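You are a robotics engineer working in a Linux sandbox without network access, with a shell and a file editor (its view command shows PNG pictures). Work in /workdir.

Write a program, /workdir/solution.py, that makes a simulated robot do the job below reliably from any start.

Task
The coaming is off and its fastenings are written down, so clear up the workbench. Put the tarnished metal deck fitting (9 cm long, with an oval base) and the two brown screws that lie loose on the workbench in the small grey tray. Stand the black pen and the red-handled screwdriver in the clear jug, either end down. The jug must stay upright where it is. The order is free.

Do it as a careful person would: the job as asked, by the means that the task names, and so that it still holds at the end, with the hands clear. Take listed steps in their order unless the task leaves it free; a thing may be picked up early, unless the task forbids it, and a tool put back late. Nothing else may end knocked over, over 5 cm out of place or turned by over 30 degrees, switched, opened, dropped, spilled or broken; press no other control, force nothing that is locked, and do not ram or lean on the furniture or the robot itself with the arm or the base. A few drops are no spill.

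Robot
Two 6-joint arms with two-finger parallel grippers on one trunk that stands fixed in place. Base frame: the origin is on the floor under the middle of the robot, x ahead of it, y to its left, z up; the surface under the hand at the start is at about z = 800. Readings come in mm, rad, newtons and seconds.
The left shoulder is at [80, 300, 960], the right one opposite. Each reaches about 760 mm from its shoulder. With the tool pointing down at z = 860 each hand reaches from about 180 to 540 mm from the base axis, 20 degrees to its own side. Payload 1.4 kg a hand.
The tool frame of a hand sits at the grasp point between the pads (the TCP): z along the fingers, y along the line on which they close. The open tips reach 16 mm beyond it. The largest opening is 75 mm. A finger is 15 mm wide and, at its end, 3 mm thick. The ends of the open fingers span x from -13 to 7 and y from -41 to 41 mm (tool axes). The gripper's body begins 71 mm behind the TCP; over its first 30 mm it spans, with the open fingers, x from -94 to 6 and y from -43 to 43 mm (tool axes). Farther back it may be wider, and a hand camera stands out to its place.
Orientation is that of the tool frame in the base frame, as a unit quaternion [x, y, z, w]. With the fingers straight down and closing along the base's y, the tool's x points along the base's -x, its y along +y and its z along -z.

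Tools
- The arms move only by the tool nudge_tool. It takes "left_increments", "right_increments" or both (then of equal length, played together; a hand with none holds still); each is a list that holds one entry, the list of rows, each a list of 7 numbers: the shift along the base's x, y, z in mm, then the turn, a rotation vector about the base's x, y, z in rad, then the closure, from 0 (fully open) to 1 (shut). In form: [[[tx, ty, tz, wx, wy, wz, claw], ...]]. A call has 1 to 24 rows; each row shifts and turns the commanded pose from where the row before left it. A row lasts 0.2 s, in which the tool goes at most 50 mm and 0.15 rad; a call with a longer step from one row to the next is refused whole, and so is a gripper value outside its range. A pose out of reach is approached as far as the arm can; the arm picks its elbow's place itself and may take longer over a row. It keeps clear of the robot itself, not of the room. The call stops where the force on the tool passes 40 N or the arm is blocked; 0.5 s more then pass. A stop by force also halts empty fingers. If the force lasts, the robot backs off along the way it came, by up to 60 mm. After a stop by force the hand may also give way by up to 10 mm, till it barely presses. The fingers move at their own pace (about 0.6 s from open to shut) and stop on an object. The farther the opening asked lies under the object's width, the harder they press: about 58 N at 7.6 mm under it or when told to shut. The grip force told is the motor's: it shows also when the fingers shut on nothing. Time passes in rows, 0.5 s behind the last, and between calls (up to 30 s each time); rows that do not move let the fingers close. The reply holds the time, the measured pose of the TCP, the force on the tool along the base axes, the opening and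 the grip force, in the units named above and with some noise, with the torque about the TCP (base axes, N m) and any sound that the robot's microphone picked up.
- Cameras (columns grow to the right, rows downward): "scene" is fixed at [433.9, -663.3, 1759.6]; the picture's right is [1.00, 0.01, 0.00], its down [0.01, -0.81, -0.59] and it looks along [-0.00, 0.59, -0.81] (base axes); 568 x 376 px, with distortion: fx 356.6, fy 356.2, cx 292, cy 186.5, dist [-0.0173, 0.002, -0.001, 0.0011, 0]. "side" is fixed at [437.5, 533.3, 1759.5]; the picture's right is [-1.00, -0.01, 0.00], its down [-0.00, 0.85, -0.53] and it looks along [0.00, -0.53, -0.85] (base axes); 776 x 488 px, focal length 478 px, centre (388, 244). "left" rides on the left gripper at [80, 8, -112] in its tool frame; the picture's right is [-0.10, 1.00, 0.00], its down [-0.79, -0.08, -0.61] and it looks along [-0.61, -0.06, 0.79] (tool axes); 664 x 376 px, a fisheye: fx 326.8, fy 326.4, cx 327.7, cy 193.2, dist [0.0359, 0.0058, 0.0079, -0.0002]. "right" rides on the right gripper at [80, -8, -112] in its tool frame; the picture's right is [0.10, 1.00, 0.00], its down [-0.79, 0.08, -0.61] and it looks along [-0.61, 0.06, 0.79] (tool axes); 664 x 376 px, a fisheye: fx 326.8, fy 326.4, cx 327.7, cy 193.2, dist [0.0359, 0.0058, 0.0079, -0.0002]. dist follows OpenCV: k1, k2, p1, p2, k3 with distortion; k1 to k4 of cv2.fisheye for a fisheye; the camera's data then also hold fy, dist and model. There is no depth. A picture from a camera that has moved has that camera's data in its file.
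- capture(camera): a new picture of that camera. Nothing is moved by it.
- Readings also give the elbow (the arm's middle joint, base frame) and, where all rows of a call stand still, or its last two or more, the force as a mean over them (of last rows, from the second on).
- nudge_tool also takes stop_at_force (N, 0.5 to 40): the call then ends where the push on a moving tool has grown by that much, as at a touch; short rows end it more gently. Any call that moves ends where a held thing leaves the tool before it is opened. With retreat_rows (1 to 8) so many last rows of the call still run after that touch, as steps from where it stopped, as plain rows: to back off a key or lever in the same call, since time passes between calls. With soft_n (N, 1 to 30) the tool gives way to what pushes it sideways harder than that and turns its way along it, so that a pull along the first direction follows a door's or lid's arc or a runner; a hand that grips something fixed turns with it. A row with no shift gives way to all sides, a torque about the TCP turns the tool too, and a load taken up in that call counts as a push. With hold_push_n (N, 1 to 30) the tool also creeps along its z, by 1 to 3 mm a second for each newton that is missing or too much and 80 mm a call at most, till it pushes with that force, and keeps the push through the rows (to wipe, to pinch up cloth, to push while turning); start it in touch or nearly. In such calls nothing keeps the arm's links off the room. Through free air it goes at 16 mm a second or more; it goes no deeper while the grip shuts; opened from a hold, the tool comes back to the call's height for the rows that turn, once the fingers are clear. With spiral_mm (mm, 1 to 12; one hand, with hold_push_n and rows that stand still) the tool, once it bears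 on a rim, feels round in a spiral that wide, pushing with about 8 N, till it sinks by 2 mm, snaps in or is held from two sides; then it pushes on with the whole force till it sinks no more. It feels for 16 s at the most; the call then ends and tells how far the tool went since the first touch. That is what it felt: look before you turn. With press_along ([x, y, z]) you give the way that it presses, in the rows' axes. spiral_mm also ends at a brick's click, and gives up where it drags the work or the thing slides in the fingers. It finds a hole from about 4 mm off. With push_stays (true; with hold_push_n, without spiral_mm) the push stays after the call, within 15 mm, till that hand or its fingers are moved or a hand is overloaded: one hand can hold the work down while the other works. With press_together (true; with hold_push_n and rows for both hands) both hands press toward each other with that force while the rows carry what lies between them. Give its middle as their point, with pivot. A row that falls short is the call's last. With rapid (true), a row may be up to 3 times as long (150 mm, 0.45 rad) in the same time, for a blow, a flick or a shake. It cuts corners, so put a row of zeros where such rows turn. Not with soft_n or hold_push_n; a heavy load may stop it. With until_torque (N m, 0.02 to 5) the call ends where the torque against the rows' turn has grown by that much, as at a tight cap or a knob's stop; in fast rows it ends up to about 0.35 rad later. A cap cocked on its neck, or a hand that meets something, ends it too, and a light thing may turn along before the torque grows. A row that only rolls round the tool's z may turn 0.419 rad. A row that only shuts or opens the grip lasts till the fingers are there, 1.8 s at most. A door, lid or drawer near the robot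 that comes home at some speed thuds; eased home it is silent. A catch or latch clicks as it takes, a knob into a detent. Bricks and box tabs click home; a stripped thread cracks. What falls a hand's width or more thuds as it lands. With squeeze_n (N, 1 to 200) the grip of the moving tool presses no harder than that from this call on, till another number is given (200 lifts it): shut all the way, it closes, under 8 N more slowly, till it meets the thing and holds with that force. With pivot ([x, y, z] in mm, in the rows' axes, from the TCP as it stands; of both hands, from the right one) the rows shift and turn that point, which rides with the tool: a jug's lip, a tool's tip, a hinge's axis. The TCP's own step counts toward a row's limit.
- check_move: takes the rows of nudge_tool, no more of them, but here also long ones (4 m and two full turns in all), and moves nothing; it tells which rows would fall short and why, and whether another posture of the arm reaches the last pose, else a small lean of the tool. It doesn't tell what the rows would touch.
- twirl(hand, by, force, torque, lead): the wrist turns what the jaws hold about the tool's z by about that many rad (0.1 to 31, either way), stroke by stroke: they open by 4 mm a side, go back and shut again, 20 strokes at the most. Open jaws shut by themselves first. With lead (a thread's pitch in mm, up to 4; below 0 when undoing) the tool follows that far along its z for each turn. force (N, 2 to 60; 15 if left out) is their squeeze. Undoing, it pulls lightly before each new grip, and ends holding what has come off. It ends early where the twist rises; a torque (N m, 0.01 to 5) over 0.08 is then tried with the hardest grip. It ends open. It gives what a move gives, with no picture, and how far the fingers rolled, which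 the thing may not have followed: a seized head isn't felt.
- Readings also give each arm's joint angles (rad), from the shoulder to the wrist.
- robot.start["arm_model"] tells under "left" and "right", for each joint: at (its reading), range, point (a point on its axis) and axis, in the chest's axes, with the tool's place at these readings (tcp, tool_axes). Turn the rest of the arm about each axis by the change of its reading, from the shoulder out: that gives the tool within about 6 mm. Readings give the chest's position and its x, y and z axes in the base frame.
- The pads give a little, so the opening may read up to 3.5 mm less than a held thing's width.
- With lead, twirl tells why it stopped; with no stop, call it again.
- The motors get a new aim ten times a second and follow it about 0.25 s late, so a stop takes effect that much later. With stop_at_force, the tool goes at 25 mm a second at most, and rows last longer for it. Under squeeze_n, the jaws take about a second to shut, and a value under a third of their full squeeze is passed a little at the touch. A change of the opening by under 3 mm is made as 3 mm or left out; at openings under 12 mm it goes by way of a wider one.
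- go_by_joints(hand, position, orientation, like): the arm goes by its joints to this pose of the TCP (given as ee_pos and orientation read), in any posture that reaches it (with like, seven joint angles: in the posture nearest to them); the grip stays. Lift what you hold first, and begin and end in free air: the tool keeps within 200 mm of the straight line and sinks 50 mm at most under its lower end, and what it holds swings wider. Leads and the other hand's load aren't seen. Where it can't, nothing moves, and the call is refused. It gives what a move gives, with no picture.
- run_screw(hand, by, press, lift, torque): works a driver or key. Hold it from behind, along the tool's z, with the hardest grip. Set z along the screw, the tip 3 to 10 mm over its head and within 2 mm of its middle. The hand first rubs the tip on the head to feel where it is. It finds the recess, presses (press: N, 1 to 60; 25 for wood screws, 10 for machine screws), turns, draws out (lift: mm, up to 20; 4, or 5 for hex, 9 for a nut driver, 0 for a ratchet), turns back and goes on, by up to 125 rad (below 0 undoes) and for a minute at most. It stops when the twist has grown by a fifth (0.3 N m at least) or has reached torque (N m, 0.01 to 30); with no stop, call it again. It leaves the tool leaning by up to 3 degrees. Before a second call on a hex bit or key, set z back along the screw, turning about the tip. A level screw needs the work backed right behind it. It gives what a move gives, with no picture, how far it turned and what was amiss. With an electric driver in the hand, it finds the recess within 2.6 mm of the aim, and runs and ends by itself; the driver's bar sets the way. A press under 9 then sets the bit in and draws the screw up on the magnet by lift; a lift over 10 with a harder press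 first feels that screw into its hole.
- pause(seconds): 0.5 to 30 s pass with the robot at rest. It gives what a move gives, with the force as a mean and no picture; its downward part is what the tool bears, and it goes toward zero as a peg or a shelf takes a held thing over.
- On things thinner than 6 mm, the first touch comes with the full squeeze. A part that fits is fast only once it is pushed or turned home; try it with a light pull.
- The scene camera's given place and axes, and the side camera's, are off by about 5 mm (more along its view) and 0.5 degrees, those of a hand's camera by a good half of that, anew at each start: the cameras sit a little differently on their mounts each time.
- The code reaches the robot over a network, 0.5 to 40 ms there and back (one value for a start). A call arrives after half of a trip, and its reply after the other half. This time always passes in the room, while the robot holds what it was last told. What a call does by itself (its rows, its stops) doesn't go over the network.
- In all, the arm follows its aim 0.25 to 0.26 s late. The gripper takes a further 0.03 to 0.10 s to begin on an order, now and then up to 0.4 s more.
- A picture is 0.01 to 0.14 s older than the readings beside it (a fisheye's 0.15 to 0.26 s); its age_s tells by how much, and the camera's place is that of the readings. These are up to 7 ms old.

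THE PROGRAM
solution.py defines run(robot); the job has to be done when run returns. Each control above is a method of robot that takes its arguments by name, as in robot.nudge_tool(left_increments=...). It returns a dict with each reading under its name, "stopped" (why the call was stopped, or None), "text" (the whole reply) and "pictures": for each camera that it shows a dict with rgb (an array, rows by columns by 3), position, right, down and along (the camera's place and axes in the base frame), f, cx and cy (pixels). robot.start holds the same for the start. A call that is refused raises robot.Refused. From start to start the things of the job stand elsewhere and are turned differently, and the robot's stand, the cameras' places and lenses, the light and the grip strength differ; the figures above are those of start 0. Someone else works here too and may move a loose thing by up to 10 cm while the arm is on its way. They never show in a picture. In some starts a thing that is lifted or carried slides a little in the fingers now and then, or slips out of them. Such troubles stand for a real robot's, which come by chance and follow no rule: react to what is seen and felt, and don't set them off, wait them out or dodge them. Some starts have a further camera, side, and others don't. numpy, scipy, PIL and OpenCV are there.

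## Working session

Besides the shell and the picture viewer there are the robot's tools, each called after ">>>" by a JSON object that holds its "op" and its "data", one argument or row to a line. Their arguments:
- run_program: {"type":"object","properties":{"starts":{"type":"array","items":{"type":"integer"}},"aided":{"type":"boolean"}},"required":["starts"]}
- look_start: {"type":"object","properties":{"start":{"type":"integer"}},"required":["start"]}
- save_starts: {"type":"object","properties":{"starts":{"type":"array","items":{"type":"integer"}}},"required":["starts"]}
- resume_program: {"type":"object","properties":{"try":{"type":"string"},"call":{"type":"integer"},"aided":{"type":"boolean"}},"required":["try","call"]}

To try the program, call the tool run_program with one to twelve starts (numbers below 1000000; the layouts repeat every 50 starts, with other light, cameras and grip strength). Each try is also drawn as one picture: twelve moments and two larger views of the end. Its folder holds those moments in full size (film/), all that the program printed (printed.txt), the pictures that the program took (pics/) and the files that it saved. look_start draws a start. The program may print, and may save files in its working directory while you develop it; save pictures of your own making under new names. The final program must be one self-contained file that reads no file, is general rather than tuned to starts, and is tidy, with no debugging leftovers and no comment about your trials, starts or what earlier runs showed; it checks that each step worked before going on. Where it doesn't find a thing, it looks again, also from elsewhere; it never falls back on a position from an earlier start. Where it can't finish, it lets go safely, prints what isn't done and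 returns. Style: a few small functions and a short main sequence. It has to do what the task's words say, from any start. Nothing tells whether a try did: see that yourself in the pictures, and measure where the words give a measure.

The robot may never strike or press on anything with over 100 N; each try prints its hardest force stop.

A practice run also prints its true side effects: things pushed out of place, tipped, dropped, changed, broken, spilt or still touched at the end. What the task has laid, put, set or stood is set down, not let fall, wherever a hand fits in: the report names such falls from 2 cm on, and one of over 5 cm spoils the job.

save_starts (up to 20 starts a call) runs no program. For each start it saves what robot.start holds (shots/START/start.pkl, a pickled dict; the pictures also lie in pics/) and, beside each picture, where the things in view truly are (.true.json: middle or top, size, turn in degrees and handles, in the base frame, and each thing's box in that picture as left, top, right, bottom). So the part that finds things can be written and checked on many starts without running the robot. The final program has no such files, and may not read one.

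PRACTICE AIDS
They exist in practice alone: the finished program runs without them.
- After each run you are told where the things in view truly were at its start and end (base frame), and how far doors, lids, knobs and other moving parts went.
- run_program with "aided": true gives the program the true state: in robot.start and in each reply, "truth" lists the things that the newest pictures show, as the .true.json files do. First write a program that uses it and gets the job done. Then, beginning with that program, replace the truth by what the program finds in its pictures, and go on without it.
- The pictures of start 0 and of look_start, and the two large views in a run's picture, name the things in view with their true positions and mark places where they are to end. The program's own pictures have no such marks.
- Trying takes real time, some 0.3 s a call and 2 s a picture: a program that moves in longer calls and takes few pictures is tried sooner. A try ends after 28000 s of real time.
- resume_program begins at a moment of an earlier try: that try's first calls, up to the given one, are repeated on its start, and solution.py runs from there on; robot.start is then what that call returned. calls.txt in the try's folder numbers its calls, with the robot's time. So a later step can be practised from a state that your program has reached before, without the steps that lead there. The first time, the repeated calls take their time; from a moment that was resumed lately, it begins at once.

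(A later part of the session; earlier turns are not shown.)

>>> {"op": "run_program", "data": {
  "starts": [152,383,134,258,265,200,204,211,221,229,231,237],
  "aided": true
}}

```text
start 152: the program ran to its end; ended at 416 s after 234 calls; force stops 0; side effects: none; picture: runs/031_start152/film.png
truly, at the start (base frame, mm): red screwdriver middle [363.0, -170.0, 813.0], turned 112.0 degrees; measuring jug middle [526.0, -149.0, 872.0], turned 170.0 degrees; black pen middle [382.0, -294.0, 806.0], turned -159.0 degrees; old bronze screw middle [486.0, -55.0, 805.0], turned 2.0 degrees; screw tray middle [363.0, 163.0, 816.0], turned 53.0 degrees; old bronze screw middle [383.0, 29.0, 805.0], turned -97.0 degrees; fairlead middle [617.0, 30.0, 820.0], turned 94.0 degrees; spare pack release button middle [473.0, -440.0, 825.0], slid to -0.0 (shut 0.0, open 4.0); wooden wedge middle [570.0, 290.0, 809.0], turned -180.0 degrees; wooden wedge middle [570.0, 336.0, 809.0], turned -180.0 degrees; wooden wedge middle [570.0, 382.0, 809.0], turned -180.0 degrees; battery pack middle [530.0, -440.0, 822.0], turned 180.0 degrees; aft toe rail middle [688.0, 243.0, 819.0], turned 90.0 degrees; forward toe rail middle [688.0, -402.0, 819.0], turned 90.0 degrees; battery charger middle [560.0, -585.0, 824.0], turned 90.0 degrees; sanding block middle [755.0, 260.0, 815.0], turned 92.0 degrees
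truly, at the end (base frame, mm): red screwdriver middle [566.0, -163.0, 868.0], turned 157.0 degrees; measuring jug middle [526.0, -149.0, 872.0], turned 170.0 degrees; black pen middle [555.0, -125.0, 867.0], turned 63.0 degrees; old bronze screw middle [375.0, 192.0, 809.0], turned 138.0 degrees; screw tray middle [361.0, 160.0, 816.0], turned 53.0 degrees; old bronze screw middle [376.0, 213.0, 807.0], turned -17.0 degrees; fairlead middle [359.0, 158.0, 826.0], turned -140.0 degrees; spare pack release button middle [473.0, -440.0, 825.0], slid to -0.0 (shut 0.0, open 4.0); battery pack middle [530.0, -440.0, 822.0], turned 180.0 degrees; wooden wedge middle [570.0, 382.0, 809.0], turned -180.0 degrees; wooden wedge middle [570.0, 336.0, 809.0], turned -180.0 degrees; battery charger middle [560.0, -585.0, 824.0], turned 90.0 degrees; wooden wedge middle [570.0, 290.0, 809.0], turned -180.0 degrees; battery charger plug middle [545.0, -748.0, 875.0], turned -180.0 degrees; battery charger cord middle [558.0, -707.0, 811.0]; forward toe rail middle [688.0, -402.0, 819.0], turned 90.0 degrees
truly, parts that move: spare pack release button slides from 0 (shut) to 4 (open) mm: -0 at the start, -0 to -0 on the way, -0 at the end

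start 383: the program ran to its end; ended at 454 s after 261 calls; force stops 0; side effects: none; picture: runs/031_start383/film.png
truly, at the start (base frame, mm): red screwdriver middle [378.0, -311.0, 813.0], turned -106.0 degrees; measuring jug middle [519.0, -32.0, 872.0], turned -86.0 degrees; black pen middle [566.0, -220.0, 806.0], turned 25.0 degrees; old bronze screw middle [302.0, 154.0, 805.0], turned -21.0 degrees; screw tray middle [480.0, 260.0, 816.0], turned 90.0 degrees; old bronze screw middle [374.0, 177.0, 805.0], turned -132.0 degrees; fairlead middle [594.0, 276.0, 820.0], turned 132.0 degrees; spare pack release button middle [473.0, -340.0, 825.0], slid to -0.0 (shut 0.0, open 4.0); battery pack middle [530.0, -340.0, 822.0], turned 180.0 degrees; wooden wedge middle [570.0, 390.0, 809.0], turned -180.0 degrees; wooden wedge middle [570.0, 436.0, 809.0], turned -180.0 degrees; wooden wedge middle [570.0, 482.0, 809.0], turned -180.0 degrees; battery charger middle [560.0, -485.0, 824.0], turned 90.0 degrees; forward toe rail middle [688.0, -302.0, 819.0], turned 90.0 degrees; aft toe rail middle [688.0, 343.0, 819.0], turned 90.0 degrees; battery charger cord middle [558.0, -607.0, 811.0]
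truly, at the end (base frame, mm): red screwdriver middle [525.0, 12.0, 869.0], turned -104.0 degrees; measuring jug middle [519.0, -32.0, 872.0], turned -86.0 degrees; black pen middle [551.0, -22.0, 868.0], turned 171.0 degrees; old bronze screw middle [465.0, 304.0, 807.0], turned 16.0 degrees; screw tray middle [480.0, 256.0, 816.0], turned 90.0 degrees; old bronze screw middle [463.0, 286.0, 808.0], turned -3.0 degrees; fairlead middle [479.0, 249.0, 824.0], turned -129.0 degrees; spare pack release button middle [473.0, -340.0, 825.0], slid to -0.0 (shut 0.0, open 4.0); battery pack middle [530.0, -340.0, 822.0], turned 180.0 degrees; wooden wedge middle [570.0, 436.0, 809.0], turned -180.0 degrees; battery charger middle [560.0, -485.0, 824.0], turned 90.0 degrees; wooden wedge middle [570.0, 482.0, 809.0], turned -180.0 degrees; wooden wedge middle [570.0, 390.0, 809.0], turned -180.0 degrees; battery charger plug middle [545.0, -648.0, 875.0], turned -180.0 degrees; battery charger cord middle [558.0, -607.0, 811.0]; green extension plug middle [607.0, -702.0, 875.0], turned 90.0 degrees
truly, parts that move: spare pack release button slides from 0 (shut) to 4 (open) mm: -0 at the start, -0 to -0 on the way, -0 at the end
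the pen isn't in the fingers
the pen isn't in the fingers

start 134: the program ran to its end; ended at 393 s after 229 calls; force stops 0; side effects: none; picture: runs/031_start134/film.png
truly, at the start (base frame, mm): red screwdriver middle [362.0, -103.0, 813.0], turned 129.0 degrees; measuring jug middle [595.0, -100.0, 872.0], turned 0.0 degrees; black pen middle [625.0, -315.0, 806.0], turned -143.0 degrees; old bronze screw middle [396.0, 28.0, 805.0], turned 121.0 degrees; screw tray middle [468.0, 247.0, 816.0], turned 60.0 degrees; old bronze screw middle [404.0, 139.0, 805.0], turned 145.0 degrees; fairlead middle [652.0, 148.0, 820.0], turned 36.0 degrees; spare pack release button middle [523.0, -440.0, 825.0], slid to -0.0 (shut 0.0, open 4.0); wooden wedge middle [620.0, 290.0, 809.0], turned -180.0 degrees; wooden wedge middle [620.0, 336.0, 809.0], turned -180.0 degrees; wooden wedge middle [620.0, 382.0, 809.0], turned -180.0 degrees; battery pack middle [580.0, -440.0, 822.0], turned 180.0 degrees; aft toe rail middle [738.0, 243.0, 819.0], turned 90.0 degrees; battery charger middle [610.0, -585.0, 824.0], turned 90.0 degrees; forward toe rail middle [738.0, -402.0, 819.0], turned 90.0 degrees; sanding block middle [805.0, 260.0, 815.0], turned 92.0 degrees
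truly, at the end (base frame, mm): red screwdriver middle [599.0, -81.0, 869.0], turned -129.0 degrees; measuring jug middle [595.0, -100.0, 872.0], turned 0.0 degrees; black pen middle [610.0, -112.0, 868.0], turned -20.0 degrees; screw tray middle [468.0, 242.0, 816.0], turned 60.0 degrees; old bronze screw middle [472.0, 275.0, 808.0], turned 146.0 degrees; fairlead middle [470.0, 245.0, 827.0], turned 77.0 degrees; spare pack release button middle [523.0, -440.0, 825.0], slid to -0.0 (shut 0.0, open 4.0); battery pack middle [580.0, -440.0, 822.0], turned 180.0 degrees; wooden wedge middle [620.0, 382.0, 809.0], turned -180.0 degrees; wooden wedge middle [620.0, 336.0, 809.0], turned -180.0 degrees; wooden wedge middle [620.0, 290.0, 809.0], turned -180.0 degrees; battery charger middle [610.0, -585.0, 824.0], turned 90.0 degrees
truly, parts that move: spare pack release button slides from 0 (shut) to 4 (open) mm: -0 at the start, -0 to -0 on the way, -0 at the end

start 258: the program ran to its end; ended at 406 s after 230 calls; force stops 0; side effects: none; picture: runs/031_start258/film.png
truly, at the start (base frame, mm): red screwdriver middle [438.0, -203.0, 813.0], turned -84.0 degrees; measuring jug middle [539.0, -31.0, 872.0], turned 89.0 degrees; black pen middle [602.0, -178.0, 806.0], turned -157.0 degrees; old bronze screw middle [454.0, 95.0, 805.0], turned -150.0 degrees; screw tray middle [446.0, 327.0, 816.0], turned -127.0 degrees; old bronze screw middle [340.0, 257.0, 805.0], turned -122.0 degrees; fairlead middle [672.0, 146.0, 820.0], turned -78.0 degrees; spare pack release button middle [523.0, -390.0, 825.0], slid to -0.0 (shut 0.0, open 4.0); battery pack middle [580.0, -390.0, 822.0], turned 180.0 degrees; wooden wedge middle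 [620.0, 340.0, 809.0], turned -180.0 degrees; wooden wedge middle [620.0, 386.0, 809.0], turned -180.0 degrees; wooden wedge middle [620.0, 432.0, 809.0], turned -180.0 degrees; battery charger middle [610.0, -535.0, 824.0], turned 90.0 degrees; aft toe rail middle [738.0, 293.0, 819.0], turned 90.0 degrees; forward toe rail middle [738.0, -352.0, 819.0], turned 90.0 degrees; sanding block middle [805.0, 310.0, 815.0], turned 92.0 degrees
truly, at the end (base frame, mm): red screwdriver middle [566.0, -51.0, 869.0], turned 171.0 degrees; measuring jug middle [539.0, -31.0, 872.0], turned 89.0 degrees; black pen middle [550.0, -18.0, 867.0], turned 68.0 degrees; old bronze screw middle [462.0, 356.0, 808.0], turned 148.0 degrees; screw tray middle [444.0, 324.0, 816.0], turned -127.0 degrees; old bronze screw middle [462.0, 367.0, 809.0], turned 134.0 degrees; fairlead middle [446.0, 326.0, 827.0], turned 54.0 degrees; spare pack release button middle [523.0, -390.0, 825.0], slid to -0.0 (shut 0.0, open 4.0); battery pack middle [580.0, -390.0, 822.0], turned 180.0 degrees; wooden wedge middle [620.0, 432.0, 809.0], turned -180.0 degrees; wooden wedge middle [620.0, 386.0, 809.0], turned -180.0 degrees; battery charger middle [610.0, -535.0, 824.0], turned 90.0 degrees; wooden wedge middle [620.0, 340.0, 809.0], turned -180.0 degrees; battery charger plug middle [595.0, -698.0, 875.0], turned -180.0 degrees; battery charger cord middle [608.0, -657.0, 811.0]
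truly, parts that move: spare pack release button slides from 0 (shut) to 4 (open) mm: -0 at the start, -0 to -0 on the way, -0 at the end

start 265: the program ran to its end; ended at 415 s after 235 calls; force stops 0; side effects: none; picture: runs/031_start265/film.png
truly, at the start (base frame, mm): red screwdriver middle [403.0, -255.0, 813.0], turned 10.0 degrees; measuring jug middle [549.0, -64.0, 872.0], turned -5.0 degrees; black pen middle [569.0, -308.0, 806.0], turned 91.0 degrees; old bronze screw middle [366.0, -8.0, 805.0], turned -114.0 degrees; screw tray middle [462.0, 162.0, 816.0], turned 132.0 degrees; old bronze screw middle [277.0, 151.0, 805.0], turned -104.0 degrees; fairlead middle [601.0, 167.0, 820.0], turned 100.0 degrees; spare pack release button middle [473.0, -440.0, 825.0], slid to -0.0 (shut 0.0, open 4.0); wooden wedge middle [570.0, 290.0, 809.0], turned -180.0 degrees; wooden wedge middle [570.0, 336.0, 809.0], turned -180.0 degrees; wooden wedge middle [570.0, 382.0, 809.0], turned -180.0 degrees; battery pack middle [530.0, -440.0, 822.0], turned 180.0 degrees; aft toe rail middle [688.0, 243.0, 819.0], turned 90.0 degrees; forward toe rail middle [688.0, -402.0, 819.0], turned 90.0 degrees; battery charger middle [560.0, -585.0, 824.0], turned 90.0 degrees; sanding block middle [755.0, 260.0, 815.0], turned 92.0 degrees
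truly, at the end (base frame, mm): red screwdriver middle [564.0, -72.0, 869.0], turned -166.0 degrees; measuring jug middle [549.0, -64.0, 872.0], turned -5.0 degrees; black pen middle [539.0, -35.0, 867.0], turned 72.0 degrees; old bronze screw middle [426.0, 186.0, 807.0], turned -44.0 degrees; screw tray middle [465.0, 165.0, 816.0], turned 132.0 degrees; old bronze screw middle [427.0, 184.0, 814.0], turned -47.0 degrees; fairlead middle [473.0, 158.0, 824.0], turned 96.0 degrees; spare pack release button middle [473.0, -440.0, 825.0], slid to -0.0 (shut 0.0, open 4.0); battery pack middle [530.0, -440.0, 822.0], turned 180.0 degrees; wooden wedge middle [570.0, 382.0, 809.0], turned -180.0 degrees; wooden wedge middle [570.0, 336.0, 809.0], turned -180.0 degrees; battery charger middle [560.0, -585.0, 824.0], turned 90.0 degrees; wooden wedge middle [570.0, 290.0, 809.0], turned -180.0 degrees; battery charger plug middle [545.0, -748.0, 875.0], turned -180.0 degrees; battery charger cord middle [558.0, -707.0, 811.0]; forward toe rail middle [688.0, -402.0, 819.0], turned 90.0 degrees
truly, parts that move: spare pack release button slides from 0 (shut) to 4 (open) mm: -0 at the start, -0 to -0 on the way, -0 at the end

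start 200: the program ran to its end; ended at 413 s after 233 calls; force stops 0; side effects: none; picture: runs/031_start200/film.png
truly, at the start (base frame, mm): red screwdriver middle [463.0, -376.0, 813.0], turned -88.0 degrees; measuring jug middle [609.0, -3.0, 872.0], turned 96.0 degrees; black pen middle [584.0, -155.0, 806.0], turned 165.0 degrees; old bronze screw middle [432.0, 45.0, 805.0], turned 44.0 degrees; screw tray middle [431.0, 309.0, 816.0], turned 89.0 degrees; old bronze screw middle [362.0, 337.0, 805.0], turned 71.0 degrees; fairlead middle [644.0, 199.0, 820.0], turned -139.0 degrees; wooden wedge middle [620.0, 390.0, 809.0], turned -180.0 degrees; spare pack release button middle [523.0, -340.0, 825.0], slid to -0.0 (shut 0.0, open 4.0); wooden wedge middle [620.0, 436.0, 809.0], turned -180.0 degrees; battery charger middle [610.0, -485.0, 824.0], turned 90.0 degrees; wooden wedge middle [620.0, 482.0, 809.0], turned -180.0 degrees; battery pack middle [580.0, -340.0, 822.0], turned 180.0 degrees; aft toe rail middle [738.0, 343.0, 819.0], turned 90.0 degrees; green extension plug middle [657.0, -702.0, 875.0], turned 90.0 degrees; sanding block middle [805.0, 360.0, 815.0], turned 92.0 degrees
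truly, at the end (base frame, mm): red screwdriver middle [635.0, -21.0, 868.0], turned 173.0 degrees; measuring jug middle [609.0, -4.0, 872.0], turned 96.0 degrees; black pen middle [626.0, 7.0, 867.0], turned 47.0 degrees; old bronze screw middle [414.0, 347.0, 808.0], turned -118.0 degrees; screw tray middle [434.0, 309.0, 816.0], turned 89.0 degrees; old bronze screw middle [451.0, 343.0, 807.0], turned -65.0 degrees; fairlead middle [432.0, 312.0, 826.0], turned -88.0 degrees; spare pack release button middle [523.0, -340.0, 825.0], slid to -0.0 (shut 0.0, open 4.0); battery pack middle [580.0, -340.0, 822.0], turned 180.0 degrees; wooden wedge middle [620.0, 436.0, 809.0], turned -180.0 degrees; battery charger middle [610.0, -485.0, 824.0], turned 90.0 degrees; wooden wedge middle [620.0, 482.0, 809.0], turned -180.0 degrees; wooden wedge middle [620.0, 390.0, 809.0], turned -180.0 degrees; battery charger plug middle [595.0, -648.0, 875.0], turned -180.0 degrees; battery charger cord middle [608.0, -607.0, 811.0]
truly, parts that move: spare pack release button slides from 0 (shut) to 4 (open) mm: -0 at the start, -0 to -0 on the way, -0 at the end

start 204: the program ran to its end; ended at 711 s after 385 calls; force stops 0; side effects: none; picture: runs/031_start204/film.png
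truly, at the start (base frame, mm): red screwdriver middle [433.0, -294.0, 813.0], turned -149.0 degrees; measuring jug middle [645.0, -50.0, 872.0], turned 0.0 degrees; black pen middle [704.0, -274.0, 806.0], turned 54.0 degrees; old bronze screw middle [429.0, 89.0, 805.0], turned -80.0 degrees; screw tray middle [552.0, 194.0, 816.0], turned 94.0 degrees; old bronze screw middle [434.0, 291.0, 805.0], turned 173.0 degrees; fairlead middle [704.0, 210.0, 820.0], turned -131.0 degrees; spare pack release button middle [573.0, -390.0, 825.0], slid to -0.0 (shut 0.0, open 4.0); battery pack middle [630.0, -390.0, 822.0], turned 180.0 degrees; wooden wedge middle [670.0, 340.0, 809.0], turned -180.0 degrees; wooden wedge middle [670.0, 386.0, 809.0], turned -180.0 degrees; wooden wedge middle [670.0, 432.0, 809.0], turned -180.0 degrees; battery charger middle [660.0, -535.0, 824.0], turned 90.0 degrees; aft toe rail middle [788.0, 293.0, 819.0], turned 90.0 degrees; forward toe rail middle [788.0, -352.0, 819.0], turned 90.0 degrees; battery charger cord middle [658.0, -657.0, 811.0]
truly, at the end (base frame, mm): red screwdriver middle [654.0, -58.0, 868.0], turned 172.0 degrees; measuring jug middle [645.0, -50.0, 872.0], turned 0.0 degrees; black pen middle [652.0, -25.0, 868.0], turned 39.0 degrees; old bronze screw middle [530.0, 227.0, 808.0], turned 4.0 degrees; screw tray middle [551.0, 191.0, 816.0], turned 94.0 degrees; old bronze screw middle [542.0, 213.0, 807.0], turned -172.0 degrees; fairlead middle [629.0, 212.0, 820.0], turned -130.0 degrees; spare pack release button middle [573.0, -390.0, 825.0], slid to -0.0 (shut 0.0, open 4.0); battery pack middle [630.0, -390.0, 822.0], turned -180.0 degrees; wooden wedge middle [670.0, 432.0, 809.0], turned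 -180.0 degrees; wooden wedge middle [670.0, 386.0, 809.0], turned -180.0 degrees; battery charger middle [660.0, -535.0, 824.0], turned 90.0 degrees; wooden wedge middle [670.0, 340.0, 809.0], turned -180.0 degrees
truly, parts that move: spare pack release button slides from 0 (shut) to 4 (open) mm: -0 at the start, -0 to -0 on the way, -0 at the end; sheet winch turns from 0 (shut) to 360 (open) degrees: 0 at the start, 0 to 0 on the way, 0 at the end
the fitting has slipped out
the pen isn't in the fingers
the pen isn't in the fingers
the pen isn't in the fingers
the pen has slipped out
the pen isn't in the fingers
not done: the fitting isn't known to be in the tray

start 211: the program ran to its end; ended at 397 s after 227 calls; force stops 0; side effects: none; picture: runs/031_start211/film.png
truly, at the start (base frame, mm): red screwdriver middle [399.0, -242.0, 813.0], turned 159.0 degrees; measuring jug middle [613.0, 40.0, 872.0], turned 80.0 degrees; black pen middle [499.0, -229.0, 806.0], turned 94.0 degrees; old bronze screw middle [419.0, 39.0, 805.0], turned -9.0 degrees; screw tray middle [457.0, 275.0, 816.0], turned -79.0 degrees; old bronze screw middle [397.0, 132.0, 805.0], turned -169.0 degrees; fairlead middle [660.0, 211.0, 820.0], turned -55.0 degrees; spare pack release button middle [523.0, -340.0, 825.0], slid to -0.0 (shut 0.0, open 4.0); battery pack middle [580.0, -340.0, 822.0], turned 180.0 degrees; wooden wedge middle [620.0, 390.0, 809.0], turned -180.0 degrees; wooden wedge middle [620.0, 436.0, 809.0], turned -180.0 degrees; wooden wedge middle [620.0, 482.0, 809.0], turned -180.0 degrees; battery charger middle [610.0, -485.0, 824.0], turned 90.0 degrees; forward toe rail middle [738.0, -302.0, 819.0], turned 90.0 degrees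; aft toe rail middle [738.0, 343.0, 819.0], turned 90.0 degrees; battery charger cord middle [608.0, -607.0, 811.0]
truly, at the end (base frame, mm): red screwdriver middle [629.0, 2.0, 869.0], turned 126.0 degrees; measuring jug middle [613.0, 40.0, 872.0], turned 81.0 degrees; black pen middle [628.0, 54.0, 868.0], turned 57.0 degrees; old bronze screw middle [430.0, 292.0, 807.0], turned 13.0 degrees; screw tray middle [456.0, 272.0, 816.0], turned -79.0 degrees; old bronze screw middle [439.0, 303.0, 809.0], turned 180.0 degrees; fairlead middle [462.0, 255.0, 828.0], turned -60.0 degrees; spare pack release button middle [523.0, -340.0, 825.0], slid to -0.0 (shut 0.0, open 4.0); battery pack middle [580.0, -340.0, 822.0], turned 180.0 degrees; wooden wedge middle [620.0, 436.0, 809.0], turned -180.0 degrees; battery charger middle [610.0, -485.0, 824.0], turned 90.0 degrees; wooden wedge middle [620.0, 482.0, 809.0], turned -180.0 degrees; wooden wedge middle [620.0, 390.0, 809.0], turned -180.0 degrees; battery charger plug middle [595.0, -648.0, 875.0], turned -180.0 degrees; battery charger cord middle [608.0, -607.0, 811.0]
truly, parts that move: spare pack release button slides from 0 (shut) to 4 (open) mm: -0 at the start, -0 to -0 on the way, -0 at the end

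start 221: the program ran to its end; ended at 399 s after 230 calls; force stops 0; side effects: none; picture: runs/031_start221/film.png
truly, at the start (base frame, mm): red screwdriver middle [382.0, -302.0, 813.0], turned -118.0 degrees; measuring jug middle [633.0, -54.0, 872.0], turned 81.0 degrees; black pen middle [384.0, -166.0, 806.0], turned 155.0 degrees; old bronze screw middle [466.0, 212.0, 805.0], turned 30.0 degrees; screw tray middle [591.0, 280.0, 816.0], turned -19.0 degrees; old bronze screw middle [399.0, 116.0, 805.0], turned 168.0 degrees; fairlead middle [503.0, 75.0, 820.0], turned 2.0 degrees; spare pack release button middle [523.0, -340.0, 825.0], slid to -0.0 (shut 0.0, open 4.0); battery pack middle [580.0, -340.0, 822.0], turned 180.0 degrees; wooden wedge middle [620.0, 390.0, 809.0], turned -180.0 degrees; wooden wedge middle [620.0, 436.0, 809.0], turned -180.0 degrees; battery charger middle [610.0, -485.0, 824.0], turned 90.0 degrees; wooden wedge middle [620.0, 482.0, 809.0], turned -180.0 degrees; forward toe rail middle [738.0, -302.0, 819.0], turned 90.0 degrees; aft toe rail middle [738.0, 343.0, 819.0], turned 90.0 degrees; battery charger cord middle [608.0, -607.0, 811.0]
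truly, at the end (base frame, mm): red screwdriver middle [659.0, -73.0, 869.0], turned 173.0 degrees; measuring jug middle [634.0, -53.0, 872.0], turned 82.0 degrees; black pen middle [648.0, -42.0, 867.0], turned 71.0 degrees; old bronze screw middle [477.0, 286.0, 808.0], turned -19.0 degrees; screw tray middle [515.0, 287.0, 816.0], turned -19.0 degrees; old bronze screw middle [488.0, 294.0, 807.0], turned 154.0 degrees; fairlead middle [525.0, 286.0, 824.0], turned -46.0 degrees; spare pack release button middle [523.0, -340.0, 825.0], slid to -0.0 (shut 0.0, open 4.0); battery pack middle [580.0, -340.0, 822.0], turned 180.0 degrees; wooden wedge middle [620.0, 436.0, 809.0], turned -180.0 degrees; wooden wedge middle [620.0, 482.0, 809.0], turned -180.0 degrees; wooden wedge middle [620.0, 390.0, 809.0], turned -180.0 degrees; battery charger middle [610.0, -485.0, 824.0], turned 90.0 degrees; battery charger plug middle [595.0, -648.0, 875.0], turned -180.0 degrees; battery charger cord middle [608.0, -607.0, 811.0]
truly, parts that move: spare pack release button slides from 0 (shut) to 4 (open) mm: -0 at the start, -0 to -0 on the way, -0 at the end

start 229: the program ran to its end; ended at 394 s after 231 calls; force stops 0; side effects: none; picture: runs/031_start229/film.png
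truly, at the start (base frame, mm): red screwdriver middle [496.0, -92.0, 813.0], turned 156.0 degrees; measuring jug middle [647.0, -162.0, 872.0], turned 98.0 degrees; black pen middle [507.0, -388.0, 806.0], turned -89.0 degrees; old bronze screw middle [524.0, 163.0, 805.0], turned 149.0 degrees; screw tray middle [485.0, 320.0, 816.0], turned 58.0 degrees; old bronze screw middle [365.0, 206.0, 805.0], turned -31.0 degrees; fairlead middle [620.0, 66.0, 820.0], turned -124.0 degrees; spare pack release button middle [573.0, -390.0, 825.0], slid to -0.0 (shut 0.0, open 4.0); battery pack middle [630.0, -390.0, 822.0], turned 180.0 degrees; wooden wedge middle [670.0, 340.0, 809.0], turned -180.0 degrees; wooden wedge middle [670.0, 386.0, 809.0], turned -180.0 degrees; wooden wedge middle [670.0, 432.0, 809.0], turned -180.0 degrees; battery charger middle [660.0, -535.0, 824.0], turned 90.0 degrees; forward toe rail middle [788.0, -352.0, 819.0], turned 90.0 degrees; aft toe rail middle [788.0, 293.0, 819.0], turned 90.0 degrees; battery charger cord middle [658.0, -657.0, 811.0]
truly, at the end (base frame, mm): red screwdriver middle [677.0, -186.0, 869.0], turned 158.0 degrees; measuring jug middle [647.0, -161.0, 872.0], turned 98.0 degrees; black pen middle [669.0, -150.0, 868.0], turned 59.0 degrees; old bronze screw middle [486.0, 355.0, 812.0], turned 178.0 degrees; screw tray middle [483.0, 317.0, 816.0], turned 57.0 degrees; old bronze screw middle [496.0, 359.0, 808.0], turned -49.0 degrees; fairlead middle [487.0, 313.0, 828.0], turned -115.0 degrees; spare pack release button middle [573.0, -390.0, 825.0], slid to -0.0 (shut 0.0, open 4.0); battery pack middle [630.0, -390.0, 822.0], turned 180.0 degrees; wooden wedge middle [670.0, 432.0, 809.0], turned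 -180.0 degrees; wooden wedge middle [670.0, 386.0, 809.0], turned -180.0 degrees; battery charger middle [660.0, -535.0, 824.0], turned 90.0 degrees; wooden wedge middle [670.0, 340.0, 809.0], turned -180.0 degrees
truly, parts that move: spare pack release button slides from 0 (shut) to 4 (open) mm: -0 at the start, -0 to -0 on the way, -0 at the end

start 231: the program ran to its end; ended at 402 s after 229 calls; force stops 0; side effects: none; picture: runs/031_start231/film.png
truly, at the start (base frame, mm): red screwdriver middle [376.0, -401.0, 813.0], turned -48.0 degrees; measuring jug middle [414.0, -143.0, 872.0], turned 73.0 degrees; black pen middle [534.0, -303.0, 806.0], turned 85.0 degrees; old bronze screw middle [427.0, 1.0, 805.0], turned 3.0 degrees; screw tray middle [416.0, 242.0, 816.0], turned 7.0 degrees; old bronze screw middle [343.0, 54.0, 805.0], turned -49.0 degrees; fairlead middle [588.0, 23.0, 820.0], turned 29.0 degrees; spare pack release button middle [473.0, -440.0, 825.0], slid to -0.0 (shut 0.0, open 4.0); wooden wedge middle [570.0, 290.0, 809.0], turned -180.0 degrees; wooden wedge middle [570.0, 336.0, 809.0], turned -180.0 degrees; wooden wedge middle [570.0, 382.0, 809.0], turned -180.0 degrees; battery pack middle [530.0, -440.0, 822.0], turned 180.0 degrees; aft toe rail middle [688.0, 243.0, 819.0], turned 90.0 degrees; forward toe rail middle [688.0, -402.0, 819.0], turned 90.0 degrees; battery charger middle [560.0, -585.0, 824.0], turned 90.0 degrees; sanding block middle [755.0, 260.0, 815.0], turned 92.0 degrees
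truly, at the end (base frame, mm): red screwdriver middle [434.0, -168.0, 869.0], turned 167.0 degrees; measuring jug middle [414.0, -143.0, 872.0], turned 73.0 degrees; black pen middle [419.0, -128.0, 868.0], turned 59.0 degrees; old bronze screw middle [438.0, 261.0, 808.0], turned -82.0 degrees; screw tray middle [413.0, 241.0, 816.0], turned 7.0 degrees; old bronze screw middle [446.0, 263.0, 809.0], turned -77.0 degrees; fairlead middle [418.0, 231.0, 824.0], turned -14.0 degrees; spare pack release button middle [473.0, -440.0, 825.0], slid to -0.0 (shut 0.0, open 4.0); battery pack middle [530.0, -440.0, 822.0], turned 180.0 degrees; wooden wedge middle [570.0, 382.0, 809.0], turned -180.0 degrees; wooden wedge middle [570.0, 336.0, 809.0], turned -180.0 degrees; battery charger middle [560.0, -585.0, 824.0], turned 90.0 degrees; wooden wedge middle [570.0, 290.0, 809.0], turned -180.0 degrees; battery charger plug middle [545.0, -748.0, 875.0], turned -180.0 degrees; battery charger cord middle [558.0, -707.0, 811.0]; forward toe rail middle [688.0, -402.0, 819.0], turned 90.0 degrees
truly, parts that move: spare pack release button slides from 0 (shut) to 4 (open) mm: -0 at the start, -0 to -0 on the way, -0 at the end

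start 237: the program ran to its end; ended at 445 s after 256 calls; force stops 0; side effects: none; picture: runs/031_start237/film.png
truly, at the start (base frame, mm): red screwdriver middle [423.0, -231.0, 813.0], turned -71.0 degrees; measuring jug middle [451.0, -39.0, 872.0], turned 9.0 degrees; black pen middle [543.0, -244.0, 806.0], turned -44.0 degrees; old bronze screw middle [363.0, 72.0, 805.0], turned 147.0 degrees; screw tray middle [332.0, 184.0, 816.0], turned -97.0 degrees; old bronze screw middle [290.0, 324.0, 805.0], turned -15.0 degrees; fairlead middle [522.0, 152.0, 820.0], turned 112.0 degrees; spare pack release button middle [423.0, -390.0, 825.0], slid to -0.0 (shut 0.0, open 4.0); battery pack middle [480.0, -390.0, 822.0], turned 180.0 degrees; wooden wedge middle [520.0, 340.0, 809.0], turned -180.0 degrees; wooden wedge middle [520.0, 386.0, 809.0], turned -180.0 degrees; wooden wedge middle [520.0, 432.0, 809.0], turned -180.0 degrees; aft toe rail middle [638.0, 293.0, 819.0], turned 90.0 degrees; forward toe rail middle [638.0, -352.0, 819.0], turned 90.0 degrees; battery charger middle [510.0, -535.0, 824.0], turned 90.0 degrees; sanding block middle [705.0, 310.0, 815.0], turned 92.0 degrees
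truly, at the end (base frame, mm): red screwdriver middle [463.0, -47.0, 869.0], turned 170.0 degrees; measuring jug middle [451.0, -39.0, 872.0], turned 9.0 degrees; black pen middle [442.0, -14.0, 867.0], turned 59.0 degrees; old bronze screw middle [329.0, 213.0, 808.0], turned 178.0 degrees; screw tray middle [332.0, 174.0, 816.0], turned -97.0 degrees; old bronze screw middle [317.0, 192.0, 811.0], turned -8.0 degrees; fairlead middle [336.0, 172.0, 830.0], turned 89.0 degrees; spare pack release button middle [423.0, -390.0, 825.0], slid to -0.0 (shut 0.0, open 4.0); battery pack middle [480.0, -390.0, 822.0], turned 180.0 degrees; wooden wedge middle [520.0, 432.0, 809.0], turned -180.0 degrees; wooden wedge middle [520.0, 386.0, 809.0], turned -180.0 degrees; battery charger middle [510.0, -535.0, 824.0], turned 90.0 degrees; wooden wedge middle [520.0, 340.0, 809.0], turned -180.0 degrees; battery charger plug middle [495.0, -698.0, 875.0], turned -180.0 degrees; battery charger cord middle [508.0, -657.0, 811.0]; forward toe rail middle [638.0, -352.0, 819.0], turned 90.0 degrees
truly, parts that move: spare pack release button slides from 0 (shut) to 4 (open) mm: -0 at the start, -0 to -0 on the way, -0 at the end
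```

```bash
cd /workdir; pgrep -af t79; wc -l src/*.py; grep -E "FAIL|NOLOOK" cache2/t79.txt; wc -l cache2/t79.txt
```

```text
  184 src/a_geo.py
  188 src/b_view.py
  160 src/c_find.py
  200 src/d_plan.py
  332 src/e_act.py
 1064 total
121 screw 1211 FAIL0 [372. -40.] -89 {'jug': 28} | screw 5 | fittin 12 | pen 12 | screwd 7 | screw 1211 FAIL1 [372. -40.] -89 {'jug': 28}
160 screw 5 | screw 7 | fittin 1053b FAIL0 [688. 264.] -87 {'clutter': 14} | pen 16b | screwd 15 | fittin 48b
188 screw 6 | screw 8 | fittin 18 | pen 2526 FAIL0 [629. -90.] -52 {'jug': 33, 'clutter': 48} | screwd 16b | pen 2526 FAIL1 [629. -90.] -52 {'jug': 33, 'clutter': 48}
96 cache2/t79.txt
```

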